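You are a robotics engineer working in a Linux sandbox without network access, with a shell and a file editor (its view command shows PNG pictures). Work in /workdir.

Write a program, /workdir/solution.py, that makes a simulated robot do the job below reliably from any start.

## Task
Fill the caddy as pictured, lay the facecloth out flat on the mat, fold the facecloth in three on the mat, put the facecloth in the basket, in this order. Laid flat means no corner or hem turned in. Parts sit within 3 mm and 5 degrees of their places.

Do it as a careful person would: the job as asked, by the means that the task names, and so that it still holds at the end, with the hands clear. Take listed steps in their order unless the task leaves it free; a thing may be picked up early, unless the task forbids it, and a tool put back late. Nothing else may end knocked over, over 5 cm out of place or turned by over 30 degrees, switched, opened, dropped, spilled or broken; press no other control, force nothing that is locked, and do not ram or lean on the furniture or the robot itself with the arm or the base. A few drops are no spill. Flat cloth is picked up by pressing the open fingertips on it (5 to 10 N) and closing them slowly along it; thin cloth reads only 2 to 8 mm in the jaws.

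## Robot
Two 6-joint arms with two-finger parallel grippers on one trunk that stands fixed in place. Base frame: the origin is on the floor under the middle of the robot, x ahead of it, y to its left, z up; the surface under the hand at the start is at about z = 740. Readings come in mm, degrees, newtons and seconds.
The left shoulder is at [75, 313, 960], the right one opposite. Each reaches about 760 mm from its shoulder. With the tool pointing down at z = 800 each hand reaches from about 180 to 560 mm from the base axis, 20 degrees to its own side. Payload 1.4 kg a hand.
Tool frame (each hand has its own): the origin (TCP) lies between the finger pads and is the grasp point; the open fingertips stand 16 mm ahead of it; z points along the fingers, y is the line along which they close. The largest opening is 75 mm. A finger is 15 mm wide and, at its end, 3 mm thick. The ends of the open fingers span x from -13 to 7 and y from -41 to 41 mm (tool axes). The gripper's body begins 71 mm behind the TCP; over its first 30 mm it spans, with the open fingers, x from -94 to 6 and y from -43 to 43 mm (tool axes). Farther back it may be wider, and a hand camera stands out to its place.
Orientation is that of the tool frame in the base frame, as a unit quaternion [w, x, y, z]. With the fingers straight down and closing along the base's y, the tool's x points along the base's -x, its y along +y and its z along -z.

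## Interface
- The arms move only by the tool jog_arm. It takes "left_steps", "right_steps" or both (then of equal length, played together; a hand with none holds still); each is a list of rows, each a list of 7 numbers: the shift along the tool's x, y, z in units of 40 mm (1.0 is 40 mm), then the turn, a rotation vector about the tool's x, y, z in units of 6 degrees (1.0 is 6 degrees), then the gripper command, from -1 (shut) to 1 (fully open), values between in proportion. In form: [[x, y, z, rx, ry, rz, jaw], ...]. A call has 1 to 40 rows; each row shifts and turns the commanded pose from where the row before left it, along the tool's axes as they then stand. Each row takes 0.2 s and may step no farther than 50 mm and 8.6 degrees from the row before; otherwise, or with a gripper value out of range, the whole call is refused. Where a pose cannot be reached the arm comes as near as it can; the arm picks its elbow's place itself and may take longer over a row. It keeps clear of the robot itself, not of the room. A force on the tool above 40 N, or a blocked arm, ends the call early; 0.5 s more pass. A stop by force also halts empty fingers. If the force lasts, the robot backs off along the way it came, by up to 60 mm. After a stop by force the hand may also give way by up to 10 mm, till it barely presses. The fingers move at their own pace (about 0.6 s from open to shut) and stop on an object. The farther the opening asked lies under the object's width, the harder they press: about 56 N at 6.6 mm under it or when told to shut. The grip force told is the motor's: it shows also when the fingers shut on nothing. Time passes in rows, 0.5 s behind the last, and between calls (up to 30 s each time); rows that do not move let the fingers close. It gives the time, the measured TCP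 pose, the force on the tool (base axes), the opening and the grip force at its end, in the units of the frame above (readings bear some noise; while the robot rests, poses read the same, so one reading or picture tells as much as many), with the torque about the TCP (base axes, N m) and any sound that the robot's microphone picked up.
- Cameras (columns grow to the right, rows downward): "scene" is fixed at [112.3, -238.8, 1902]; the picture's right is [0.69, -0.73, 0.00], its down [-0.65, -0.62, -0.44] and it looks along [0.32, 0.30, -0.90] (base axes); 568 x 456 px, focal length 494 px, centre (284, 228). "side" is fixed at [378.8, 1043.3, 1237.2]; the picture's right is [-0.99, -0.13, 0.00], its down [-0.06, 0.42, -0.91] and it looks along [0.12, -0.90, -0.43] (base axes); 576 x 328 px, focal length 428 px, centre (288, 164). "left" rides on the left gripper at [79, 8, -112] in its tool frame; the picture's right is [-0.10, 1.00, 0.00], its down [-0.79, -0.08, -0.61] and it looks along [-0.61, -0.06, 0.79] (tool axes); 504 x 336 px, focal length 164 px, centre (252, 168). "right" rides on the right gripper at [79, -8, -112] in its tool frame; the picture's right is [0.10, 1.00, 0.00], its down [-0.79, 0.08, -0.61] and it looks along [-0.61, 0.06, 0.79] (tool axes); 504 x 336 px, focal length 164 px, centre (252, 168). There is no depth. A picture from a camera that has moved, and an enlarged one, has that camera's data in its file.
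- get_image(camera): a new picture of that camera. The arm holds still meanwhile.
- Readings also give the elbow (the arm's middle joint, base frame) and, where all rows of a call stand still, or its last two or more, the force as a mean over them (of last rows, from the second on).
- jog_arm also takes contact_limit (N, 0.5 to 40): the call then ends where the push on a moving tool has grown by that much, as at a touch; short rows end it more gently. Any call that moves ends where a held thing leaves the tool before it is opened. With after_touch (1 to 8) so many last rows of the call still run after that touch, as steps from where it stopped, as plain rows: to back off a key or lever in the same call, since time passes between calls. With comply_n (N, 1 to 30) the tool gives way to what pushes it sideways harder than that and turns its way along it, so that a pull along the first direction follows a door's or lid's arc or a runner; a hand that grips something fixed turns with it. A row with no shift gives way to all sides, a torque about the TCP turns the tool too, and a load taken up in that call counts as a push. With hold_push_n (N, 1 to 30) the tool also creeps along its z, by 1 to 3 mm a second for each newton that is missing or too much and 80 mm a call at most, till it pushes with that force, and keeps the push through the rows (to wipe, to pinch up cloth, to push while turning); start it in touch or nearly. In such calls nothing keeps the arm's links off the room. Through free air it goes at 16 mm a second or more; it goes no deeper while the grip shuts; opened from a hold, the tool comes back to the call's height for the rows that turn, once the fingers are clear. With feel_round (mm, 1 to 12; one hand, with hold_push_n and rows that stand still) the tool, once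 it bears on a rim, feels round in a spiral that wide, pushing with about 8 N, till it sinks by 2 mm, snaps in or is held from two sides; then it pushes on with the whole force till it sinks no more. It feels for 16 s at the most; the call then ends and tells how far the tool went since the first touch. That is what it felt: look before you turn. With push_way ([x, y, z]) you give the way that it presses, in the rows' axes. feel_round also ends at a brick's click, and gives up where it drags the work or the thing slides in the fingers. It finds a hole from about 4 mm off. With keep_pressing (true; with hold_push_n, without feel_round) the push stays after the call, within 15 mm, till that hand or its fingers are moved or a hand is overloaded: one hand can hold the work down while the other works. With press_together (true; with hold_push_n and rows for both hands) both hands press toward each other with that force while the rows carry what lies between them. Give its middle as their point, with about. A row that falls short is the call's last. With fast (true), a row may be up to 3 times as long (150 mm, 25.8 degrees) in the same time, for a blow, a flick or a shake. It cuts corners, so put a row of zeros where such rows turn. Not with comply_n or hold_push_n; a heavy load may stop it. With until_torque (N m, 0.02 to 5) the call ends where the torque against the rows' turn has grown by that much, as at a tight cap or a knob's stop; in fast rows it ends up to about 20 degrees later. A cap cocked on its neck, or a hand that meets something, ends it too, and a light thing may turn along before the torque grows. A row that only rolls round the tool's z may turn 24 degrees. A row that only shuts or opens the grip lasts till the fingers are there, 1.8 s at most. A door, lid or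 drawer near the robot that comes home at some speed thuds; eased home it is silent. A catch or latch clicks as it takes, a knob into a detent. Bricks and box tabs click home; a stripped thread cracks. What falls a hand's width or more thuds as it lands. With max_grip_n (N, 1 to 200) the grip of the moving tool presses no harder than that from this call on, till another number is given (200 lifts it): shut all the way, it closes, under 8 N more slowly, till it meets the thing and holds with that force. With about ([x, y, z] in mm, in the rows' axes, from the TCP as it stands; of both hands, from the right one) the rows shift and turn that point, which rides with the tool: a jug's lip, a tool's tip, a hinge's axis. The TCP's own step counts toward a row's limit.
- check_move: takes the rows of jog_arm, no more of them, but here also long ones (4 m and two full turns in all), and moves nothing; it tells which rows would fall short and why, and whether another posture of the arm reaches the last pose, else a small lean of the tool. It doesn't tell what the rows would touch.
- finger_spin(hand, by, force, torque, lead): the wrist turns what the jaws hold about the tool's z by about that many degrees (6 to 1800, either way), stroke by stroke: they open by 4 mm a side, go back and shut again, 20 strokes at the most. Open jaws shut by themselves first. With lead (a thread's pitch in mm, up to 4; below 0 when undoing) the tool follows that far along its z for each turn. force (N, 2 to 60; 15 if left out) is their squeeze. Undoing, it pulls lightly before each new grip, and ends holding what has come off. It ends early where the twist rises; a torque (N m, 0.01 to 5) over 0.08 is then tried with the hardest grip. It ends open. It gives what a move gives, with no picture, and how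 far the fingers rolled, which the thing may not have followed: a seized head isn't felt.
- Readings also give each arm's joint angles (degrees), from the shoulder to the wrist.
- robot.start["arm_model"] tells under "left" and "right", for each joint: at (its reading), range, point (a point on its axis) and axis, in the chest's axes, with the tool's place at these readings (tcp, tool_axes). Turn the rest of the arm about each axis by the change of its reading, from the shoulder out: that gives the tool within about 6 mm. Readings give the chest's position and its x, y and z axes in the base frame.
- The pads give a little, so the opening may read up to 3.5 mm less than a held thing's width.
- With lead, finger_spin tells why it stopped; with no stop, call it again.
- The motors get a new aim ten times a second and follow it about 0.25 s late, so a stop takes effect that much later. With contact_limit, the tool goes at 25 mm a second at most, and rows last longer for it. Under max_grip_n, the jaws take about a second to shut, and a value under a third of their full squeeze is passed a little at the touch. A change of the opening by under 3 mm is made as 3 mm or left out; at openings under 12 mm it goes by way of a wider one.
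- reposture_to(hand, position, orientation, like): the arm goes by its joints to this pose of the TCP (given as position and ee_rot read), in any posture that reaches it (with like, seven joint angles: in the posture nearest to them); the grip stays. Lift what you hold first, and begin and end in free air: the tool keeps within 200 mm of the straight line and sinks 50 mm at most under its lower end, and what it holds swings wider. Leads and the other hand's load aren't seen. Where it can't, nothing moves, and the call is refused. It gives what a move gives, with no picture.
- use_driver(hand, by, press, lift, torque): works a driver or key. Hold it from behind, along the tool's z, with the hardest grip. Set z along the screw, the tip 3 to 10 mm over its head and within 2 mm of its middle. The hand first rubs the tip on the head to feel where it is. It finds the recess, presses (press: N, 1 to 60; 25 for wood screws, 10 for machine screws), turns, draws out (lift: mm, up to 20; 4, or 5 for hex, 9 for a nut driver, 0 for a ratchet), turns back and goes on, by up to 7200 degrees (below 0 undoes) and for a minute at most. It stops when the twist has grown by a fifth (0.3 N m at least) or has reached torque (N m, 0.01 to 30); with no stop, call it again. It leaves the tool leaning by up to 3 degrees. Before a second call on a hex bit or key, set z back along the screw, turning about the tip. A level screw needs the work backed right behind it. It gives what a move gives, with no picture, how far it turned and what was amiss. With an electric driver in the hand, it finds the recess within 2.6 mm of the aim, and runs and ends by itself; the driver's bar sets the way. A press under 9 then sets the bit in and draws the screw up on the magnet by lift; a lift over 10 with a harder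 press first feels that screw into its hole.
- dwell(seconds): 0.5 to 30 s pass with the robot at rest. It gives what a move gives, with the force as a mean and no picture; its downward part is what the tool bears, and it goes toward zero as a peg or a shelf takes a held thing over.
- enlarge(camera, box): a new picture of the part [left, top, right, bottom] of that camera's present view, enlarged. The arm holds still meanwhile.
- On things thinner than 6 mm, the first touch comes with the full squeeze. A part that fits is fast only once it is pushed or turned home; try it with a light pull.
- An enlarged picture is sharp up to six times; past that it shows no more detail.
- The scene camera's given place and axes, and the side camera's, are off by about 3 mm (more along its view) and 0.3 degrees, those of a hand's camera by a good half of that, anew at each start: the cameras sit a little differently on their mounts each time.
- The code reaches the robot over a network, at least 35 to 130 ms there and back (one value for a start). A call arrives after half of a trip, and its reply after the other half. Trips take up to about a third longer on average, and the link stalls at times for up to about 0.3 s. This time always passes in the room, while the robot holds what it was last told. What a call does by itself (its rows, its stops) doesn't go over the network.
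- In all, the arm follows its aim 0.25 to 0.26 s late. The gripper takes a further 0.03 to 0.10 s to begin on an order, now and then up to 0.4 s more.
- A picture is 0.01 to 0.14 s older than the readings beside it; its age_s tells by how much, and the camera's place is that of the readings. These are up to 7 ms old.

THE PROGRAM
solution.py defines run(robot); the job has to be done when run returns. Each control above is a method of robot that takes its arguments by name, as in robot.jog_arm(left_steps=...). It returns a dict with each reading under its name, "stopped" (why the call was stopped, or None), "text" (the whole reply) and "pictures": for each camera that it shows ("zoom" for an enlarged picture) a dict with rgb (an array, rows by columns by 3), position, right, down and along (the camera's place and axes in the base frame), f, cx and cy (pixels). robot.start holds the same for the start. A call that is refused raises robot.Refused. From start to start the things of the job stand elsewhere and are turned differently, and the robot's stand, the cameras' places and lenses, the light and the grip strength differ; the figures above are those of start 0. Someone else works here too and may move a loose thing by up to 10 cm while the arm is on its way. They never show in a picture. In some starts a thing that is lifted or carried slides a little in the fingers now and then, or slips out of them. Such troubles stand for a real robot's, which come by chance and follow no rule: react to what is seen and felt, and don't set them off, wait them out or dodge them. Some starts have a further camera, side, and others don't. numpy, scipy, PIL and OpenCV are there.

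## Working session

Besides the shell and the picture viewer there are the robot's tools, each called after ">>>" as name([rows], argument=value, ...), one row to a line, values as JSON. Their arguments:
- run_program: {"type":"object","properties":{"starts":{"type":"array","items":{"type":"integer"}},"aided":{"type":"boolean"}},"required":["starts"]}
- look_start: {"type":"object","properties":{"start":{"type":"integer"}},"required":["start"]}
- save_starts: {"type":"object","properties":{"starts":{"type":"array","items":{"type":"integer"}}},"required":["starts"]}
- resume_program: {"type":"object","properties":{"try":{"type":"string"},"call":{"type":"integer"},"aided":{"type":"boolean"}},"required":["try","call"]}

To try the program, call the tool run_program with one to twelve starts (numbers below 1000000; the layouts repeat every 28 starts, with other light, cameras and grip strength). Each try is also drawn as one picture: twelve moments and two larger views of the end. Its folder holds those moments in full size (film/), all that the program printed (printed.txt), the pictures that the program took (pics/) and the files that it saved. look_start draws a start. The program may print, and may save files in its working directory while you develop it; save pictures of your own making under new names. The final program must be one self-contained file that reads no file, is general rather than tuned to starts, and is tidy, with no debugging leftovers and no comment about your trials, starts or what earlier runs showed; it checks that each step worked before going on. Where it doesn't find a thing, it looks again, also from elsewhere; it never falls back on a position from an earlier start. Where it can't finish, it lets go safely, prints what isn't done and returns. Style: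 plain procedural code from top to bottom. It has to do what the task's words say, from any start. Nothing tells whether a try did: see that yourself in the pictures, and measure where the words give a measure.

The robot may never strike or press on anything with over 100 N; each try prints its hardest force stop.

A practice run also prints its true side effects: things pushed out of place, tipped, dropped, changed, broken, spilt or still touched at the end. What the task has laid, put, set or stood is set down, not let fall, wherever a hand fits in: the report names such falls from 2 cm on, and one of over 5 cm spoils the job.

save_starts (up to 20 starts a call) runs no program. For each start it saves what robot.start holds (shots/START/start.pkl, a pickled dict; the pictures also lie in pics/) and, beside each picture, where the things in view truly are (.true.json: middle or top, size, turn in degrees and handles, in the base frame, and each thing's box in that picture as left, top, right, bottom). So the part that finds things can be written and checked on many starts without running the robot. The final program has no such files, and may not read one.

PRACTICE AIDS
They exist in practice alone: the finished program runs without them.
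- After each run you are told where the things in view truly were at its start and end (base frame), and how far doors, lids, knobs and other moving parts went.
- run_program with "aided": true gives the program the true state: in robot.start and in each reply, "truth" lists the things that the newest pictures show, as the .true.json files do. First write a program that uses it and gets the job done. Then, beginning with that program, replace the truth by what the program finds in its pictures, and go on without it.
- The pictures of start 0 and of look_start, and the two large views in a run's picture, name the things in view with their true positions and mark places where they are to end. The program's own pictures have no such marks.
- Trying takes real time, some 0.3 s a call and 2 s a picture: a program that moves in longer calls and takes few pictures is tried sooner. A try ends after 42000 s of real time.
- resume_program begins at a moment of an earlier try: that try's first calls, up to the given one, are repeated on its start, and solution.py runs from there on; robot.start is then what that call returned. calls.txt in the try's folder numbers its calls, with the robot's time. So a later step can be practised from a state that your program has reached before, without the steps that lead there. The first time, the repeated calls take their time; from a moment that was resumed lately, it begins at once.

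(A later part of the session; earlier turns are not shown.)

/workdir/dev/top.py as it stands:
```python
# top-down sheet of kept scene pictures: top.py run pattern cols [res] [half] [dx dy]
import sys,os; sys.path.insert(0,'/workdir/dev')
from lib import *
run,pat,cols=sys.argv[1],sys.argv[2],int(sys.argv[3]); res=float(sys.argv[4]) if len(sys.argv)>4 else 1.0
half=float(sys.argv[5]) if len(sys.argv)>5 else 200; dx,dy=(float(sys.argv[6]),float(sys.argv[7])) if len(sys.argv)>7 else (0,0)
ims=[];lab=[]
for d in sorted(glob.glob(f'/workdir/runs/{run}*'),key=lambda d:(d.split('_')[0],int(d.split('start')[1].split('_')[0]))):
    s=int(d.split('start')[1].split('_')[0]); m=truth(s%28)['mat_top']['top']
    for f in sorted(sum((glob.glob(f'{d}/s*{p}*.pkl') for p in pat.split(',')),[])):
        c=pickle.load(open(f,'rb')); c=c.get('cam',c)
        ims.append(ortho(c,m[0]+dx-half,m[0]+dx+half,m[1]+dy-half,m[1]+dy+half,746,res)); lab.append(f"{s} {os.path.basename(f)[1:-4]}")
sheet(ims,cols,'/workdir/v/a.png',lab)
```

>>> run_program(starts=[124,125,126,127,128,129,130,131,132,133,134,135], aided=true)

```text
start 124: the program ran to its end; ended at 417 s after 286 calls; force stops 0; side effects: none; picture: runs/017_start124/film.png
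truly, at the start (base frame, mm): orange shampoo bottle middle [384.0, 428.0, 778.0], turned -178.0 degrees; white lotion bottle middle [451.0, 434.0, 778.0], turned 108.0 degrees; pink soap pack middle [428.0, 353.0, 764.0], turned 71.0 degrees; blue dental kit middle [326.0, 352.0, 782.0], turned -95.0 degrees; facecloth middle [407.0, -243.0, 763.0], its own corners [[417.0, -245.0, 742.0], [364.0, -334.0, 745.0], [326.0, -343.0, 743.0], [435.0, -111.0, 743.0]], 28% lying open; mat top [470.0, 110.0, 744.0], turned -90.0 degrees; basket top [575.0, -284.0, 744.0], turned -84.0 degrees; onyx caddy middle [550.0, 410.0, 754.0], turned -90.0 degrees
truly, at the end (base frame, mm): orange shampoo bottle middle [549.0, 472.0, 784.0], turned 178.0 degrees; white lotion bottle middle [550.0, 432.0, 784.0], turned 93.0 degrees; pink soap pack middle [549.0, 390.0, 770.0], turned 90.0 degrees; blue dental kit middle [550.0, 349.0, 788.0], turned -90.0 degrees; facecloth middle [579.0, -289.0, 753.0], its own corners [[638.0, -423.0, 749.0], [546.0, -432.0, 763.0], [517.0, -157.0, 762.0], [619.0, -143.0, 749.0]], 36% lying open; mat top [470.0, 110.0, 744.0], turned -90.0 degrees; basket top [575.0, -284.0, 744.0], turned -84.0 degrees; spectacle case middle [395.0, -635.0, 753.0], turned -4.0 degrees; mailer left front ear middle [333.0, -829.0, 741.0], turned to -0.0 degrees (shut 90.0, open 0.0); mailer left inner wall middle [422.0, -751.0, 741.0], turned to 0.0 degrees (shut 90.0, open 0.0); perfume middle [475.0, -550.0, 753.0], turned 2.0 degrees; mailer left wall top middle [422.0, -785.0, 741.0], turned to 0.0 degrees (shut 90.0, open 0.0); mailer left outer wall middle [422.0, -820.0, 741.0], turned to -0.0 degrees (shut 90.0, open 0.0)
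truly, parts that move: mailer left front ear turns from 90 (shut) to 0 (open) degrees: -0 at the start, -0 to -0 on the way, -0 at the end; mailer left inner wall turns from 90 (shut) to 0 (open) degrees: 0 at the start, 0 to 0 on the way, 0 at the end; mailer left wall top turns from 90 (shut) to 0 (open) degrees: 0 at the start, 0 to 0 on the way, 0 at the end; mailer left outer wall turns from 90 (shut) to 0 (open) degrees: -0 at the start, -0 to -0 on the way, -0 at the end

start 125: the program ran to its end; ended at 395 s after 273 calls; force stops 0; side effects: none; picture: runs/017_start125/film.png
truly, at the start (base frame, mm): orange shampoo bottle middle [507.0, 272.0, 778.0], turned -128.0 degrees; white lotion bottle middle [340.0, 234.0, 778.0], turned 34.0 degrees; pink soap pack middle [469.0, 330.0, 764.0], turned -121.0 degrees; blue dental kit middle [479.0, 221.0, 782.0], turned -108.0 degrees; facecloth middle [463.0, -360.0, 762.0], its own corners [[478.0, -358.0, 742.0], [480.0, -455.0, 743.0], [479.0, -490.0, 743.0], [395.0, -241.0, 743.0]], 30% lying open; mat top [520.0, 10.0, 744.0], turned -90.0 degrees; basket top [640.0, -382.0, 744.0], turned -94.0 degrees; onyx caddy middle [600.0, 310.0, 754.0], turned -90.0 degrees
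truly, at the end (base frame, mm): orange shampoo bottle middle [601.0, 372.0, 784.0], turned -148.0 degrees; white lotion bottle middle [599.0, 332.0, 784.0], turned 49.0 degrees; pink soap pack middle [601.0, 290.0, 770.0], turned -90.0 degrees; blue dental kit middle [600.0, 249.0, 788.0], turned -90.0 degrees; facecloth middle [636.0, -372.0, 753.0], its own corners [[687.0, -507.0, 750.0], [588.0, -509.0, 767.0], [604.0, -228.0, 766.0], [692.0, -233.0, 749.0]], 37% lying open; mat top [520.0, 10.0, 744.0], turned -90.0 degrees; basket top [640.0, -382.0, 744.0], turned -94.0 degrees; spectacle case middle [445.0, -735.0, 753.0], turned -4.0 degrees; perfume middle [525.0, -650.0, 753.0], turned 2.0 degrees

start 126: the program ran to its end; ended at 523 s after 381 calls; force stops 0; side effects: none; picture: runs/017_start126/film.png
truly, at the start (base frame, mm): orange shampoo bottle middle [356.0, 324.0, 778.0], turned -154.0 degrees; white lotion bottle middle [462.0, 382.0, 778.0], turned -120.0 degrees; pink soap pack middle [320.0, 178.0, 764.0], turned -6.0 degrees; blue dental kit middle [454.0, 224.0, 782.0], turned -89.0 degrees; facecloth middle [369.0, -428.0, 762.0], its own corners [[387.0, -430.0, 743.0], [365.0, -522.0, 744.0], [399.0, -446.0, 801.0], [360.0, -295.0, 743.0]], 27% lying open; mat top [470.0, -40.0, 744.0], turned -90.0 degrees; basket top [564.0, -407.0, 744.0], turned -95.0 degrees; onyx caddy middle [550.0, 260.0, 754.0], turned -90.0 degrees; basket middle [564.0, -407.0, 756.0], turned -95.0 degrees
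truly, at the end (base frame, mm): orange shampoo bottle middle [550.0, 321.0, 784.0], turned -154.0 degrees; white lotion bottle middle [549.0, 280.0, 784.0], turned -135.0 degrees; pink soap pack middle [550.0, 240.0, 770.0], turned 90.0 degrees; blue dental kit middle [549.0, 200.0, 788.0], turned -90.0 degrees; facecloth middle [559.0, -405.0, 753.0], its own corners [[605.0, -544.0, 750.0], [501.0, -541.0, 760.0], [526.0, -259.0, 760.0], [619.0, -271.0, 750.0]], 36% lying open; mat top [470.0, -40.0, 744.0], turned -90.0 degrees; basket top [564.0, -407.0, 744.0], turned -95.0 degrees; spectacle case middle [395.0, -785.0, 753.0], turned -4.0 degrees; perfume middle [475.0, -700.0, 753.0], turned 2.0 degrees

start 127: the program ran to its end; ended at 386 s after 267 calls; force stops 0; side effects: none; picture: runs/017_start127/film.png
truly, at the start (base frame, mm): orange shampoo bottle middle [305.0, 412.0, 778.0], turned 150.0 degrees; white lotion bottle middle [376.0, 336.0, 778.0], turned 69.0 degrees; pink soap pack middle [450.0, 318.0, 764.0], turned 168.0 degrees; blue dental kit middle [381.0, 226.0, 782.0], turned -84.0 degrees; facecloth middle [353.0, -370.0, 758.0], its own corners [[375.0, -368.0, 743.0], [351.0, -461.0, 743.0], [278.0, -495.0, 746.0], [339.0, -233.0, 743.0]], 36% lying open; mat top [470.0, 10.0, 744.0], turned -90.0 degrees; basket top [591.0, -402.0, 744.0], turned -92.0 degrees; onyx caddy middle [550.0, 310.0, 754.0], turned -90.0 degrees
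truly, at the end (base frame, mm): orange shampoo bottle middle [550.0, 371.0, 784.0], turned 130.0 degrees; white lotion bottle middle [550.0, 331.0, 784.0], turned 69.0 degrees; pink soap pack middle [549.0, 290.0, 770.0], turned 90.0 degrees; blue dental kit middle [550.0, 249.0, 788.0], turned -90.0 degrees; facecloth middle [586.0, -401.0, 753.0], its own corners [[634.0, -545.0, 750.0], [535.0, -537.0, 762.0], [539.0, -257.0, 758.0], [644.0, -265.0, 750.0]], 37% lying open; mat top [470.0, 10.0, 744.0], turned -90.0 degrees; basket top [591.0, -402.0, 744.0], turned -92.0 degrees; spectacle case middle [395.0, -735.0, 753.0], turned -4.0 degrees; perfume middle [475.0, -650.0, 753.0], turned 2.0 degrees; mailer left inner wall middle [423.0, -851.0, 741.0], turned to 0.0 degrees (shut 90.0, open 0.0)
truly, parts that move: mailer left inner wall turns from 90 (shut) to 0 (open) degrees: 0 at the start, 0 to 0 on the way, 0 at the end; mailer left wall top turns from 90 (shut) to 0 (open) degrees: 0 at the start, 0 to 0 on the way, 0 at the end; mailer left back ear turns from 90 (shut) to 0 (open) degrees: 0 at the start, 0 to 0 on the way, 0 at the end

start 128: the program ran to its end; ended at 432 s after 325 calls; force stops 0; side effects: none; picture: runs/017_start128/film.png
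truly, at the start (base frame, mm): orange shampoo bottle middle [428.0, 269.0, 778.0], turned 77.0 degrees; white lotion bottle middle [479.0, 369.0, 778.0], turned 1.0 degrees; pink soap pack middle [384.0, 329.0, 764.0], turned -69.0 degrees; blue dental kit middle [359.0, 264.0, 782.0], turned -78.0 degrees; facecloth middle [435.0, -358.0, 761.0], its own corners [[450.0, -361.0, 742.0], [417.0, -453.0, 743.0], [375.0, -480.0, 747.0], [418.0, -224.0, 743.0]], 30% lying open; mat top [470.0, 10.0, 744.0], turned -90.0 degrees; basket top [588.0, -360.0, 744.0], turned -92.0 degrees; onyx caddy middle [550.0, 310.0, 754.0], turned -90.0 degrees; basket middle [588.0, -360.0, 756.0], turned -92.0 degrees
truly, at the end (base frame, mm): orange shampoo bottle middle [549.0, 372.0, 784.0], turned 89.0 degrees; white lotion bottle middle [550.0, 330.0, 784.0], turned -14.0 degrees; pink soap pack middle [550.0, 291.0, 770.0], turned -90.0 degrees; blue dental kit middle [550.0, 250.0, 788.0], turned -90.0 degrees; facecloth middle [583.0, -366.0, 753.0], its own corners [[627.0, -505.0, 748.0], [542.0, -511.0, 763.0], [539.0, -232.0, 759.0], [648.0, -228.0, 747.0]], 37% lying open; mat top [470.0, 10.0, 744.0], turned -90.0 degrees; basket top [588.0, -360.0, 744.0], turned -92.0 degrees; spectacle case middle [395.0, -735.0, 753.0], turned -4.0 degrees; perfume middle [475.0, -650.0, 753.0], turned 2.0 degrees
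truly, parts that move: mailer left inner wall turns from 90 (shut) to 0 (open) degrees: 0 at the start, 0 to 0 on the way, 0 at the end; mailer left wall top turns from 90 (shut) to 0 (open) degrees: 0 at the start, 0 to 0 on the way, 0 at the end

start 129: the program ran to its end; ended at 391 s after 281 calls; force stops 0; side effects: none; picture: runs/017_start129/film.png
truly, at the start (base frame, mm): orange shampoo bottle middle [442.0, 368.0, 778.0], turned 79.0 degrees; white lotion bottle middle [305.0, 490.0, 778.0], turned 147.0 degrees; pink soap pack middle [413.0, 493.0, 764.0], turned 115.0 degrees; blue dental kit middle [314.0, 357.0, 782.0], turned -61.0 degrees; facecloth middle [400.0, -274.0, 760.0], its own corners [[423.0, -266.0, 743.0], [426.0, -367.0, 752.0], [297.0, -378.0, 745.0], [397.0, -143.0, 743.0]], 35% lying open; mat top [470.0, 110.0, 744.0], turned -90.0 degrees; basket top [600.0, -316.0, 744.0], turned -91.0 degrees; onyx caddy middle [550.0, 410.0, 754.0], turned -90.0 degrees
truly, at the end (base frame, mm): orange shampoo bottle middle [548.0, 473.0, 784.0], turned 74.0 degrees; white lotion bottle middle [548.0, 432.0, 784.0], turned 101.0 degrees; pink soap pack middle [549.0, 390.0, 770.0], turned 90.0 degrees; blue dental kit middle [550.0, 349.0, 788.0], turned -90.0 degrees; facecloth middle [589.0, -319.0, 753.0], its own corners [[645.0, -451.0, 751.0], [547.0, -463.0, 769.0], [535.0, -181.0, 759.0], [638.0, -168.0, 748.0]], 39% lying open; mat top [470.0, 110.0, 744.0], turned -90.0 degrees; basket top [600.0, -316.0, 744.0], turned -91.0 degrees; spectacle case middle [395.0, -635.0, 753.0], turned -4.0 degrees; mailer left front ear middle [333.0, -829.0, 741.0], turned to -0.0 degrees (shut 90.0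, open 0.0); mailer left inner wall middle [423.0, -751.0, 741.0], turned to 0.0 degrees (shut 90.0, open 0.0); perfume middle [475.0, -550.0, 753.0], turned 2.0 degrees; mailer left wall top middle [423.0, -785.0, 741.0], turned to 0.0 degrees (shut 90.0, open 0.0); mailer left outer wall middle [423.0, -820.0, 741.0], turned to -0.0 degrees (shut 90.0, open 0.0)
truly, parts that move: mailer left front ear turns from 90 (shut) to 0 (open) degrees: -0 at the start, -0 to -0 on the way, -0 at the end; mailer left inner wall turns from 90 (shut) to 0 (open) degrees: 0 at the start, 0 to 0 on the way, 0 at the end; mailer left wall top turns from 90 (shut) to 0 (open) degrees: 0 at the start, 0 to 0 on the way, 0 at the end; mailer left outer wall turns from 90 (shut) to 0 (open) degrees: -0 at the start, -0 to -0 on the way, -0 at the end; mailer left back ear turns from 90 (shut) to 0 (open) degrees: 0 at the start, 0 to 0 on the way, 0 at the end; mailer left lid wing turns from 90 (shut) to 0 (open) degrees: 0 at the start, 0 to 0 on the way, 0 at the end

start 130: the program ran to its end; ended at 549 s after 361 calls; force stops 0; side effects: none; picture: runs/017_start130/film.png
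truly, at the start (base frame, mm): orange shampoo bottle middle [308.0, 255.0, 778.0], turned -132.0 degrees; white lotion bottle middle [425.0, 339.0, 778.0], turned -28.0 degrees; pink soap pack middle [398.0, 425.0, 764.0], turned 134.0 degrees; blue dental kit middle [451.0, 244.0, 782.0], turned -117.0 degrees; facecloth middle [365.0, -348.0, 761.0], its own corners [[379.0, -351.0, 743.0], [343.0, -440.0, 743.0], [285.0, -459.0, 746.0], [352.0, -220.0, 743.0]], 29% lying open; mat top [470.0, 10.0, 744.0], turned -90.0 degrees; basket top [584.0, -416.0, 744.0], turned -79.0 degrees; onyx caddy middle [550.0, 310.0, 754.0], turned -90.0 degrees
truly, at the end (base frame, mm): orange shampoo bottle middle [549.0, 373.0, 784.0], turned -107.0 degrees; white lotion bottle middle [550.0, 330.0, 784.0], turned -28.0 degrees; pink soap pack middle [550.0, 290.0, 770.0], turned 89.0 degrees; blue dental kit middle [550.0, 249.0, 788.0], turned -90.0 degrees; facecloth middle [593.0, -410.0, 754.0], its own corners [[626.0, -267.0, 747.0], [661.0, -542.0, 747.0], [563.0, -550.0, 768.0], [539.0, -274.0, 762.0]], 36% lying open; mat top [470.0, 10.0, 744.0], turned -90.0 degrees; basket top [584.0, -416.0, 744.0], turned -79.0 degrees; spectacle case middle [395.0, -735.0, 753.0], turned -4.0 degrees; perfume middle [475.0, -650.0, 753.0], turned 2.0 degrees; mailer left inner wall middle [422.0, -851.0, 741.0], turned to 0.0 degrees (shut 90.0, open 0.0)
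truly, parts that move: mailer left inner wall turns from 90 (shut) to 0 (open) degrees: 0 at the start, 0 to 0 on the way, 0 at the end; mailer left back ear turns from 90 (shut) to 0 (open) degrees: 0 at the start, 0 to 0 on the way, 0 at the end; mailer left lid wing turns from 90 (shut) to 0 (open) degrees: 0 at the start, 0 to 0 on the way, 0 at the end

start 131: the program ran to its end; ended at 376 s after 268 calls; force stops 0; side effects: none; picture: runs/017_start131/film.png
truly, at the start (base frame, mm): orange shampoo bottle middle [460.0, 343.0, 778.0], turned 117.0 degrees; white lotion bottle middle [578.0, 354.0, 778.0], turned 91.0 degrees; pink soap pack middle [518.0, 272.0, 764.0], turned 29.0 degrees; blue dental kit middle [533.0, 331.0, 782.0], turned -113.0 degrees; facecloth middle [486.0, -377.0, 760.0], its own corners [[511.0, -372.0, 743.0], [512.0, -471.0, 753.0], [381.0, -478.0, 744.0], [485.0, -248.0, 743.0]], 34% lying open; mat top [570.0, 10.0, 744.0], turned -90.0 degrees; basket top [691.0, -415.0, 744.0], turned -85.0 degrees
truly, at the end (base frame, mm): orange shampoo bottle middle [648.0, 371.0, 784.0], turned 127.0 degrees; white lotion bottle middle [648.0, 331.0, 784.0], turned 63.0 degrees; pink soap pack middle [649.0, 291.0, 770.0], turned 91.0 degrees; blue dental kit middle [649.0, 249.0, 788.0], turned -89.0 degrees; facecloth middle [556.0, 6.0, 748.0], its own corners [[698.0, 142.0, 755.0], [689.0, -141.0, 752.0], [411.0, -123.0, 748.0], [417.0, 128.0, 751.0]], 98% lying open; mat top [570.0, 10.0, 744.0], turned -90.0 degrees; basket top [691.0, -415.0, 744.0], turned -85.0 degrees; spectacle case middle [495.0, -735.0, 753.0], turned -4.0 degrees

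start 132: the program ran to its end; ended at 582 s after 364 calls; force stops 0; side effects: none; picture: runs/017_start132/film.png
truly, at the start (base frame, mm): orange shampoo bottle middle [498.0, 285.0, 778.0], turned 176.0 degrees; white lotion bottle middle [428.0, 457.0, 778.0], turned 136.0 degrees; pink soap pack middle [397.0, 391.0, 764.0], turned -133.0 degrees; blue dental kit middle [370.0, 329.0, 782.0], turned -60.0 degrees; facecloth middle [454.0, -289.0, 761.0], its own corners [[468.0, -289.0, 743.0], [445.0, -382.0, 743.0], [375.0, -403.0, 746.0], [438.0, -155.0, 744.0]], 31% lying open; mat top [520.0, 60.0, 744.0], turned -90.0 degrees; basket top [639.0, -369.0, 744.0], turned -81.0 degrees; onyx caddy middle [600.0, 360.0, 754.0], turned -90.0 degrees
truly, at the end (base frame, mm): orange shampoo bottle middle [599.0, 423.0, 784.0], turned -175.0 degrees; white lotion bottle middle [599.0, 382.0, 784.0], turned 121.0 degrees; pink soap pack middle [599.0, 340.0, 770.0], turned -90.0 degrees; blue dental kit middle [600.0, 299.0, 788.0], turned -90.0 degrees; facecloth middle [647.0, -370.0, 753.0], its own corners [[714.0, -505.0, 751.0], [624.0, -512.0, 765.0], [592.0, -235.0, 762.0], [681.0, -224.0, 748.0]], 36% lying open; mat top [520.0, 60.0, 744.0], turned -90.0 degrees; basket top [639.0, -369.0, 744.0], turned -81.0 degrees; spectacle case middle [445.0, -685.0, 753.0], turned -4.0 degrees; perfume middle [525.0, -600.0, 753.0], turned 2.0 degrees
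truly, parts that move: mailer left front ear turns from 90 (shut) to 0 (open) degrees: -0 at the start, -0 to -0 on the way, -0 at the end

start 133: the program ran to its end; ended at 474 s after 309 calls; force stops 0; side effects: none; picture: runs/017_start133/film.png
truly, at the start (base frame, mm): orange shampoo bottle middle [563.0, 303.0, 778.0], turned -69.0 degrees; white lotion bottle middle [472.0, 338.0, 778.0], turned 28.0 degrees; pink soap pack middle [559.0, 196.0, 764.0], turned 88.0 degrees; blue dental kit middle [506.0, 265.0, 782.0], turned -107.0 degrees; facecloth middle [484.0, -419.0, 762.0], its own corners [[494.0, -416.0, 742.0], [512.0, -515.0, 743.0], [514.0, -548.0, 743.0], [403.0, -308.0, 743.0]], 30% lying open; mat top [570.0, -40.0, 744.0], turned -90.0 degrees; basket top [703.0, -433.0, 744.0], turned -94.0 degrees
truly, at the end (base frame, mm): orange shampoo bottle middle [649.0, 323.0, 784.0], turned -99.0 degrees; white lotion bottle middle [648.0, 280.0, 784.0], turned 28.0 degrees; pink soap pack middle [649.0, 240.0, 770.0], turned 90.0 degrees; blue dental kit middle [649.0, 199.0, 788.0], turned -90.0 degrees; facecloth middle [709.0, -434.0, 753.0], its own corners [[768.0, -299.0, 748.0], [744.0, -581.0, 747.0], [654.0, -564.0, 769.0], [685.0, -288.0, 762.0]], 36% lying open; mat top [570.0, -40.0, 744.0], turned -90.0 degrees; basket top [703.0, -433.0, 744.0], turned -94.0 degrees
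truly, parts that move: mailer left inner wall turns from 90 (shut) to 0 (open) degrees: 0 at the start, 0 to 0 on the way, 0 at the end

start 134: the program ran to its end; ended at 372 s after 265 calls; force stops 0; side effects: none; picture: runs/017_start134/film.png
truly, at the start (base frame, mm): orange shampoo bottle middle [527.0, 317.0, 778.0], turned -42.0 degrees; white lotion bottle middle [470.0, 245.0, 778.0], turned -121.0 degrees; pink soap pack middle [355.0, 201.0, 764.0], turned 111.0 degrees; blue dental kit middle [533.0, 244.0, 782.0], turned -84.0 degrees; facecloth middle [465.0, -409.0, 763.0], its own corners [[474.0, -402.0, 742.0], [483.0, -506.0, 743.0], [480.0, -540.0, 743.0], [405.0, -287.0, 743.0]], 28% lying open; mat top [520.0, -40.0, 744.0], turned -90.0 degrees; basket top [650.0, -407.0, 744.0], turned -90.0 degrees; onyx caddy middle [600.0, 260.0, 754.0], turned -90.0 degrees; basket middle [650.0, -407.0, 756.0], turned -90.0 degrees
truly, at the end (base frame, mm): orange shampoo bottle middle [600.0, 321.0, 784.0], turned -44.0 degrees; white lotion bottle middle [600.0, 281.0, 784.0], turned -106.0 degrees; pink soap pack middle [600.0, 241.0, 770.0], turned 90.0 degrees; blue dental kit middle [599.0, 201.0, 788.0], turned -90.0 degrees; facecloth middle [653.0, -410.0, 753.0], its own corners [[706.0, -547.0, 751.0], [603.0, -547.0, 766.0], [620.0, -269.0, 762.0], [700.0, -266.0, 750.0]], 37% lying open; mat top [520.0, -40.0, 744.0], turned -90.0 degrees; basket top [650.0, -407.0, 744.0], turned -90.0 degrees; spectacle case middle [445.0, -785.0, 753.0], turned -4.0 degrees
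truly, parts that move: mailer left inner wall turns from 90 (shut) to 0 (open) degrees: 0 at the start, 0 to 0 on the way, 0 at the end

start 135: the program ran to its end; ended at 568 s after 440 calls; force stops 0; side effects: none; picture: runs/017_start135/film.png
truly, at the start (base frame, mm): orange shampoo bottle middle [423.0, 446.0, 778.0], turned 28.0 degrees; white lotion bottle middle [445.0, 308.0, 778.0], turned 102.0 degrees; pink soap pack middle [321.0, 281.0, 764.0], turned -153.0 degrees; blue dental kit middle [428.0, 231.0, 782.0], turned -108.0 degrees; facecloth middle [395.0, -353.0, 762.0], its own corners [[408.0, -351.0, 742.0], [410.0, -449.0, 743.0], [400.0, -485.0, 744.0], [338.0, -232.0, 743.0]], 29% lying open; mat top [470.0, 10.0, 744.0], turned -90.0 degrees; basket top [558.0, -368.0, 744.0], turned -89.0 degrees; onyx caddy middle [550.0, 310.0, 754.0], turned -90.0 degrees; basket middle [558.0, -368.0, 756.0], turned -89.0 degrees
truly, at the end (base frame, mm): orange shampoo bottle middle [550.0, 371.0, 784.0], turned 22.0 degrees; white lotion bottle middle [549.0, 332.0, 784.0], turned 101.0 degrees; pink soap pack middle [549.0, 290.0, 770.0], turned -90.0 degrees; blue dental kit middle [550.0, 249.0, 788.0], turned -90.0 degrees; facecloth middle [556.0, -369.0, 753.0], its own corners [[611.0, -507.0, 747.0], [528.0, -513.0, 757.0], [517.0, -233.0, 763.0], [606.0, -228.0, 749.0]], 37% lying open; mat top [470.0, 10.0, 744.0], turned -90.0 degrees; basket top [558.0, -368.0, 744.0], turned -89.0 degrees; spectacle case middle [395.0, -735.0, 753.0], turned -4.0 degrees; perfume middle [475.0, -650.0, 753.0], turned 2.0 degrees; mailer left inner wall middle [423.0, -851.0, 741.0], turned to 0.0 degrees (shut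 90.0, open 0.0)
truly, parts that move: mailer left inner wall turns from 90 (shut) to 0 (open) degrees: 0 at the start, 0 to 0 on the way, 0 at the end
```

```bash
cd /workdir && for d in runs/017_start*; do echo "== $d"; grep -E "ACTION|Done|Not done|RESULT|BLOCKED|NOT TAKEN|SET DOWN|TAKE OUT|NO STEP|STOPPED|FELL|REPOST|LOST|UNREACH|after feel|flat\?|strip\?|over rim|pinched" $d/log.txt | cut -c1-170 | sed 's/np.float64//g' ; done | awk '/^pinched/{printf " %s",$0; next}{printf "\n%s",$0}' | cut -c1-230
```

```text
== runs/017_start124
flat? 0.279 [(254, 47), (133, 13), (97, 15), (112, 18)] [(68, 5), (91, 1), (98, 6), (117, 3)] 280 -25
ACTION drag right [ 416.9 -142.7] [457.5 149.7] 3 57 0
STOPPED 194.9 stopped in row 6 (right hand): the held thing left the tool; the commanded pose is now the measured one 8 {'right': (array([ 416.1, -150.7,  762.1]), array( pinched [0.0]
flat? 0.293 [(251, 55), (134, 12), (99, 15), (110, 21)] [(59, 10), (92, 2), (95, 6), (116, 3)] 280 -24
ACTION drag right [ 412.6 -139.5] [457.5 149.7] 3 53 0 pinched [4.4]
flat? 0.456 [(278, 22), (168, 17), (66, 9), (310, 14)] [(54, 13), (91, 2), (107, 1), (108, 7)] 71 -41
ACTION spread 100 -28.0 0.6 [(-57, 0, 0), (-35, 0, 0)] pinched [4.2, 4.0]
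flat? 0.944 [(280, 4), (285, 4), (279, 21), (256, 4)] [(91, 2), (85, 3), (92, 3), (113, 3)] 25 -27
ACTION spread 103 0.0 0.6 [(68, 0, 0), (64, 18, 0)] pinched [4.0, 4.0]
flat? 0.989 [(286, 3), (279, 3), (287, 10), (280, 2)] [(88, 4), (90, 3), (95, 2), (92, 2)] -10 -1
ACTION fold [15, 15] [0, 15] pinched [4.0, 4.0]
strip? 297 111 0.93 0.361
ACTION basket [546.2 -50.7] [ 592.1 -401.2] 754 23 pinched [10.8]
strip? 301 105 0.92 0.346
over rim -16.7
Done.
== runs/017_start125
after feel [  7.7  -0.3 -24.4] TRUE [  1.  -1. -22.] tilt 0 yaw -90.0 153.7 [-3.9, 0.7, 1.2]
flat? 0.302 [(260, 52), (134, 13), (88, 18), (119, 10)] [(88, 3), (89, 2), (117, 6), (127, 4)] 325 19
ACTION drag right [ 409.6 -278.5] [509.6 120.1] 3 104 0 pinched [2.8]
flat? 0.454 [(278, 28), (152, 30), (76, 3), (303, 16)] [(50, 15), (93, 2), (94, 2), (103, 4)] 8 -38
ACTION spread 107 -28.0 0.6 [(-65, 0, 0), (-28, 0, 0)] pinched [4.6, 3.9]
flat? 0.89 [(271, 4), (287, 3), (243, 11), (274, 7)] [(77, 4), (89, 2), (95, 2), (102, 6)] 26 -28
ACTION spread 100 0.0 0.6 [(63, 0, 0), (65, 15, 0)] pinched [3.9, 3.9]
flat? 0.975 [(285, 5), (279, 5), (286, 10), (275, 7)] [(86, 5), (91, 3), (91, 4), (92, 2)] -9 -3
ACTION fold [15, 15] [15, 12] pinched [3.9, 3.9]
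strip? 293 109 0.93 0.356
ACTION basket [ 597.  -136.1] [ 640.8 -492.4] 754 22 pinched [9.5]
strip? 284 104 0.97 0.339
over rim -7.0
Done.
== runs/017_start126
STOPPED 125.0 stopped in row 6 (left hand): the held thing left the tool; the commanded pose is now the measured one 16 {'left': (array([346.2, 184. , 883.7]), array([ 23
SET DOWN
BLOCKED 2.8804629693921697
BLOCKED 3.600518100367708
BLOCKED 3.3522504313452828
BLOCKED 0.6477487439162815
BLOCKED 2.0645738515412404
SET DOWN
flat? 0.263 [(243, 91), (56, 4), (120, 5), (102, 22)] [(68, 5), (100, 4), (118, 4), (115, 2)] 322 7
ACTION drag right [ 346.7 -334.8] [459.   63.9] 3 68 0
STOPPED 329.9 stopped in row 6 (right hand): the held thing left the tool; the commanded pose is now the measured one 8 {'right': (array([ 351.1, -341. ,  763. ]), array( pinched [3.9]
flat? 0.494 [(208, 8), (64, 2), (319, 16), (269, 10)] [(90, 2), (107, 1), (106, 3), (50, 14)] 10 41
ACTION spread 106 -28.0 0.6 [(-54, 0, 0), (-51, 0, 0)] pinched [5.4, 3.9]
FELL SHORT ['clock: 385.7', 'left_grip_width: 60.0', 'left_grip_force: 0.7', 'right_grip_width: 59.1', 'right_grip_force: 0.1']
STOPPED 385.7 fell short 8 {'left': (array([411.2, 149.3, 763.2]), array([23.5, 46.8, 89.8, 43. , 89.1, -5.8]), [-2.2, -1.1, 3.2], [[28.0, 47.0, 90.0, 42.0, 90.0, -2.0], 
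FELL SHORT ['clock: 386.8', 'left_grip_width: 60.0', 'left_grip_force: 0.0', 'right_grip_width: 59.4', 'right_grip_force: 0.0']
STOPPED 386.8 fell short 2 {'left': (array([406.4, 154.7, 773.8]), array([23.3, 45.6, 89.5, 46. , 89.6, -6.1]), [3.3, -1.6, -2.8], [[24.0, 47.0, 90.0, 43.0, 89.0, -6.0]])
flat? 0.893 [(267, 7), (283, 6), (285, 16), (250, 27)] [(60, 10), (88, 3), (93, 2), (95, 2)] 23 -29
ACTION spread 100 0.0 0.6 [(63, 0, 0), (64, 0, 0)] pinched [3.9, 3.9]
flat? 0.991 [(289, 4), (280, 5), (287, 7), (284, 3)] [(90, 2), (88, 2), (92, 3), (90, 3)] -21 -1
ACTION fold [8, 8] [9, 0] pinched [3.9, 3.9]
strip? 294 107 0.96 0.361
ACTION basket [ 559.6 -193.2] [ 560.2 -527.1] 754 14 pinched [10.5]
strip? 289 105 0.96 0.344
over rim -7.4
Done.
== runs/017_start127
ACTION drag right [ 325.8 -272.9] [451.7 117.4] 3 73 0 pinched [3.6]
flat? 0.477 [(184, 12), (64, 4), (310, 15), (277, 18)] [(94, 1), (120, 4), (107, 5), (42, 22)] 18 44
ACTION spread 107 -28.0 0.6 [(-62, 0, 0), (-44, 0, 0)] pinched [4.9, 3.9]
flat? 0.876 [(266, 7), (283, 8), (256, 18), (259, 15)] [(80, 7), (91, 3), (91, 3), (84, 9)] 31 -28
ACTION spread 100 0.0 0.6 [(55, 0, 0), (63, 0, 0)] pinched [3.9, 3.7]
flat? 0.976 [(287, 3), (277, 5), (282, 11), (278, 3)] [(90, 2), (85, 3), (95, 3), (91, 3)] -18 0
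ACTION fold [3, 3] [3, 3] pinched [3.7, 3.6]
strip? 296 112 0.94 0.371
ACTION basket [ 548.9 -135.7] [ 586.8 -518.1] 754 17 pinched [9.9]
strip? 287 109 0.97 0.361
over rim -17.1
Done.
== runs/017_start128
BLOCKED 5.15117242784504
BLOCKED 3.094255889752162
BLOCKED 4.341074863917584
BLOCKED 4.994795584168401
BLOCKED 4.34318150498018
ACTION drag right [ 404.8 -264. ] [451.7 116.1] 3 74 0
STOPPED 251.6 stopped in row 6 (right hand): the held thing left the tool; the commanded pose is now the measured one 8 {'right': (array([ 415.9, -263.5,  762.9]), array( pinched [3.5]
flat? 0.409 [(272, 12), (153, 21), (68, 5), (313, 17)] [(56, 6), (92, 1), (94, 4), (111, 4)] 9 -29
ACTION spread 107 -28.0 0.6 [(-44, 0, 0), (-26, 0, 0)] pinched [6.0, 3.9]
flat? 0.917 [(264, 8), (285, 6), (286, 21), (238, 23)] [(56, 14), (92, 3), (92, 3), (109, 3)] 27 -28
ACTION spread 100 0.0 0.6 [(64, 0, 0), (66, 3, 0)] pinched [4.1, 3.9]
flat? 0.988 [(288, 3), (279, 2), (287, 8), (283, 5)] [(86, 3), (89, 3), (92, 2), (92, 2)] -12 -2
ACTION fold [0, 0] [0, 0] pinched [4.1, 4.1]
strip? 292 109 0.95 0.36
ACTION basket [ 543.5 -151. ] [ 579.  -477.8] 754 14 pinched [9.5]
strip? 298 109 0.92 0.355
over rim -16.7
Done.
== runs/017_start129
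BLOCKED 4.716538054270018
flat? 0.345 [(254, 35), (173, 11), (133, 6), (101, 22)] [(71, 3), (92, 1), (98, 6), (126, 2)] 316 -23
ACTION drag right [ 383.4 -177.5] [455.8 151.1] 3 67 0 pinched [2.5]
flat? 0.43 [(197, 12), (59, 3), (307, 11), (256, 19)] [(93, 2), (110, 4), (91, 6), (42, 16)] 83 43
ACTION spread 102 -28.0 0.6 [(-65, 0, 0), (-44, 0, 0)] pinched [5.8, 4.0]
flat? 0.94 [(267, 4), (285, 6), (285, 10), (267, 4)] [(99, 5), (93, 3), (93, 3), (96, 3)] 35 -24
ACTION spread 100 0.0 0.6 [(62, 0, 0), (68, 21, 0)] pinched [4.0, 4.0]
flat? 0.989 [(286, 4), (277, 3), (288, 9), (284, 4)] [(83, 3), (93, 2), (96, 1), (93, 1)] -6 -4
ACTION fold [15, 15] [0, 15] pinched [4.0, 4.0]
strip? 297 111 0.93 0.364
ACTION basket [537.9 -57.7] [ 598.8 -430.3] 754 22 pinched [6.5]
strip? 310 106 0.95 0.371
over rim -4.3
Done.
== runs/017_start130
BLOCKED 3.116312194855027
BLOCKED 1.6502460360865143
ACTION drag right [ 353.6 -255.5] [458.3 118.9] 3 75 0 pinched [3.6]
flat? 0.386 [(249, 8), (58, 18), (132, 3), (344, 40)] [(37, 30), (103, 2), (140, 8), (93, 3)] 19 -38
ACTION spread 98 28.0 0.6 [(-38, 0, 0), (-37, 0, 0)] pinched [5.5, 4.1]
flat? 0.873 [(267, 4), (282, 3), (247, 9), (277, 8)] [(89, 2), (88, 3), (92, 3), (96, 2)] 33 29
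ACTION spread 100 0.0 0.6 [(-62, 0, 0), (-58, 0, 10)] pinched [5.8, 3.8]
ACTION spread 96 -28.0 0.6 [(8, 0, 0), (8, 0, 0)] pinched [0.0, 3.8]
flat? 0.86 [(230, 3), (281, 16), (229, 8), (278, 34)] [(122, 3), (110, 6), (90, 2), (112, 0)] 15 10
ACTION spread 86 -28.0 0.6 [(13, 0, 0), (9, 0, 0)] pinched [4.1, 6.5]
flat? 0.97 [(277, 5), (282, 4), (284, 13), (270, 3)] [(93, 4), (92, 3), (92, 2), (96, 2)] 37 -28
ACTION spread 100 0.0 0.6 [(61, 0, 0), (61, 0, 0)] pinched [4.1, 3.8]
flat? 0.979 [(288, 4), (280, 5), (286, 9), (278, 5)] [(88, 3), (83, 4), (94, 3), (93, 2)] -20 -1
ACTION fold [3, 3] [3, 3] pinched [3.8, 3.8]
strip? 297 110 0.94 0.366
ACTION basket [ 555.8 -127.2] [ 604.7 -526.9] 754 14 pinched [9.8]
strip? 286 103 0.96 0.335
over rim -6.1
Done.
== runs/017_start131
SET DOWN
flat? 0.344 [(251, 35), (179, 14), (128, 5), (96, 20)] [(72, 4), (90, 1), (96, 6), (134, 2)] 319 -25
ACTION drag right [ 477.2 -283.9] [558.4  69.9] 3 67 0 pinched [3.6]
flat? 0.458 [(222, 7), (62, 3), (317, 12), (251, 9)] [(93, 1), (106, 1), (101, 4), (26, 46)] 79 43
ACTION spread 100 -28.0 0.6 [(-30, 21, 0), (-48, 0, 0)] pinched [4.6, 4.0]
flat? 0.941 [(280, 6), (272, 17), (254, 18), (282, 3)] [(88, 2), (79, 5), (102, 10), (96, 2)] 39 -24
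ACTION spread 100 0.0 0.6 [(-24, 0, 0), (-33, 0, 0)] pinched [4.0, 4.0]
flat? 0.974 [(288, 3), (270, 5), (286, 9), (285, 3)] [(89, 2), (84, 4), (95, 1), (92, 1)] -18 1
ACTION fold [24, 24] [27, 21] pinched [4.0, 2.4]
STOPPED 362.4 stopped in row 3 (right hand): the held thing left the tool; the commanded pose is now the measured one 10 {'left': (array([445.2, 114.6, 789.2]), array([23
LOST CLOTH stopped in row 3 (right hand): the held thing left the tool; the commanded pose is now the measured one [4.0, 0.0]
strip? 291 288 0.96 0.959
Not done: folding the facecloth and putting it in the basket.
== runs/017_start132
flat? 0.303 [(255, 35), (143, 20), (120, 7), (99, 14)] [(67, 4), (89, 2), (109, 8), (131, 3)] 288 -15
ACTION drag right [ 444.4 -194.8] [515.1 117.6] 3 78 0 pinched [5.3]
flat? 0.439 [(263, 7), (186, 17), (68, 4), (317, 17)] [(38, 17), (91, 2), (96, 2), (107, 4)] 59 -42
ACTION spread 104 -28.0 0.6 [(-40, 6, 0), (-45, 0, 0)] pinched [2.9, 3.7]
flat? 0.97 [(284, 5), (280, 5), (286, 11), (280, 3)] [(96, 1), (79, 4), (92, 3), (93, 3)] 36 -24
ACTION spread 100 0.0 0.6 [(71, 0, 0), (63, 18, 0)] pinched [3.7, 3.7]
flat? 0.968 [(261, 4), (276, 6), (287, 9), (284, 18)] [(111, 3), (86, 4), (94, 3), (92, 2)] -10 -1
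ACTION spread 97 -28.0 0.6 [(-1, 0, 0), (1, 0, 0)] pinched [3.2, 3.7]
ACTION spread 107 0.0 0.6 [(62, 0, 0), (64, 21, 0)] pinched [4.1, 3.6]
flat? 0.974 [(285, 4), (288, 6), (288, 10), (266, 8)] [(83, 4), (90, 2), (92, 2), (96, 2)] -4 -4
ACTION spread 100 28.0 0.6 [(-3, 0, 0), (-4, 0, 0)] pinched [3.7, 3.7]
flat? 0.986 [(281, 5), (281, 2), (286, 12), (280, 3)] [(87, 3), (95, 2), (93, 2), (94, 4)] 24 28
ACTION spread 103 0.0 0.6 [(-61, 6, 0), (-55, 0, 10)] pinched [3.7, 3.6]
flat? 0.979 [(285, 2), (277, 7), (287, 10), (284, 5)] [(90, 3), (82, 4), (90, 3), (90, 2)] -10 4
ACTION fold [20, 20] [9, 21] pinched [3.9, 3.2]
strip? 293 111 0.94 0.363
ACTION basket [617.  -80.9] [ 669.3 -483.4] 754 30 pinched [10.5]
strip? 287 109 0.93 0.347
over rim -15.7
Done.
== runs/017_start133
SET DOWN
flat? 0.286 [(261, 51), (121, 11), (87, 14), (120, 10)] [(87, 2), (87, 3), (132, 7), (119, 1)] 331 25
ACTION drag right [ 422.6 -340.6] [559.8  61.8] 3 94 0 pinched [3.2]
ACTION spread 107 -28.0 0.6 [(-30, 15, 0), (-20, 0, 0)] pinched [4.3, 3.8]
flat? 0.873 [(284, 8), (263, 4), (290, 18), (229, 20)] [(73, 6), (83, 3), (99, 3), (91, 2)] 31 -26
ACTION spread 94 28.0 0.6 [(71, 0, 0), (69, 21, 0)] pinched [3.5, 4.1]
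flat? 0.961 [(277, 6), (267, 4), (282, 3), (286, 9)] [(97, 2), (96, 2), (90, 4), (91, 2)] 46 24
ACTION spread 103 0.0 0.6 [(-70, 39, 0), (-62, 0, 0)] pinched [3.5, 3.5]
flat? 0.973 [(284, 3), (271, 8), (286, 8), (285, 9)] [(95, 2), (82, 3), (91, 3), (94, 2)] 0 4
ACTION fold [23, 23] [24, 21] pinched [3.5, 3.5]
strip? 293 107 0.94 0.352
ACTION basket [ 649.5 -181.9] [ 703.  -544.8] 754 29 pinched [9.5]
strip? 288 106 0.93 0.338
over rim -15.2
Done.
== runs/017_start134
ACTION drag right [ 407.1 -324.9] [498.8  69.6] 3 96 0 pinched [3.1]
flat? 0.305 [(282, 14), (56, 13), (67, 6), (300, 31)] [(48, 17), (106, 3), (138, 7), (112, 6)] -18 -23
ACTION spread 107 -28.0 0.6 [(-36, 6, 0), (-19, 0, 0)] pinched [4.7, 3.9]
flat? 0.941 [(259, 11), (286, 5), (285, 10), (270, 14)] [(60, 18), (92, 3), (93, 3), (96, 3)] 25 -28
ACTION spread 100 0.0 0.6 [(60, 0, 0), (63, 12, 0)] pinched [3.9, 3.9]
flat? 0.994 [(288, 3), (276, 3), (287, 10), (284, 2)] [(88, 2), (88, 3), (96, 3), (92, 2)] -8 -3
ACTION fold [20, 20] [21, 9] pinched [3.9, 3.9]
strip? 295 109 0.94 0.36
ACTION basket [ 580.3 -195.2] [ 645.8 -519.9] 754 19 pinched [10.4]
strip? 292 108 0.93 0.348
over rim -14.3
Done.
== runs/017_start135
BLOCKED 3.2367366752977205
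BLOCKED 3.5516266747264353
BLOCKED 3.5395960252416216
BLOCKED 4.19917809429262
BLOCKED 1.5637432195673
SET DOWN
BLOCKED 2.209526208149441
BLOCKED 0.7781116885449819
BLOCKED 3.2750852871895404
BLOCKED 3.1229872756598525
BLOCKED 3.312054559852413
SET DOWN
ACTION drag right [ 347.8 -267. ] [463.3 122.3] 3 90 0 pinched [0.0]
ACTION drag right [ 334.  -266.1] [463.3 122.3] 3 105 0 pinched [3.2]
flat? 0.464 [(279, 23), (184, 14), (55, 3), (310, 11)] [(65, 10), (94, 1), (101, 3), (114, 3)] 18 -43
ACTION spread 100 -28.0 0.6 [(-63, 0, 0), (-35, 0, 0)] pinched [4.1, 3.6]
flat? 0.958 [(269, 7), (280, 5), (285, 9), (278, 2)] [(95, 3), (94, 3), (92, 3), (93, 2)] 26 -26
ACTION spread 103 0.0 0.6 [(64, 0, 0), (65, 0, 0)] pinched [4.1, 3.9]
flat? 0.993 [(288, 4), (281, 5), (288, 8), (281, 2)] [(89, 3), (88, 3), (92, 2), (92, 3)] -21 -1
ACTION fold [3, 3] [3, 3] pinched [3.7, 3.7]
strip? 295 109 0.94 0.361
ACTION basket [ 564.9 -140.3] [ 568.3 -479.2] 754 14 pinched [10.0]
strip? 289 103 0.97 0.343
over rim -21.4
Done.
```

```bash
cd /workdir && python3 dev/top.py '017_start' cloth 10 2.6 210
```

```text
(no output)
```

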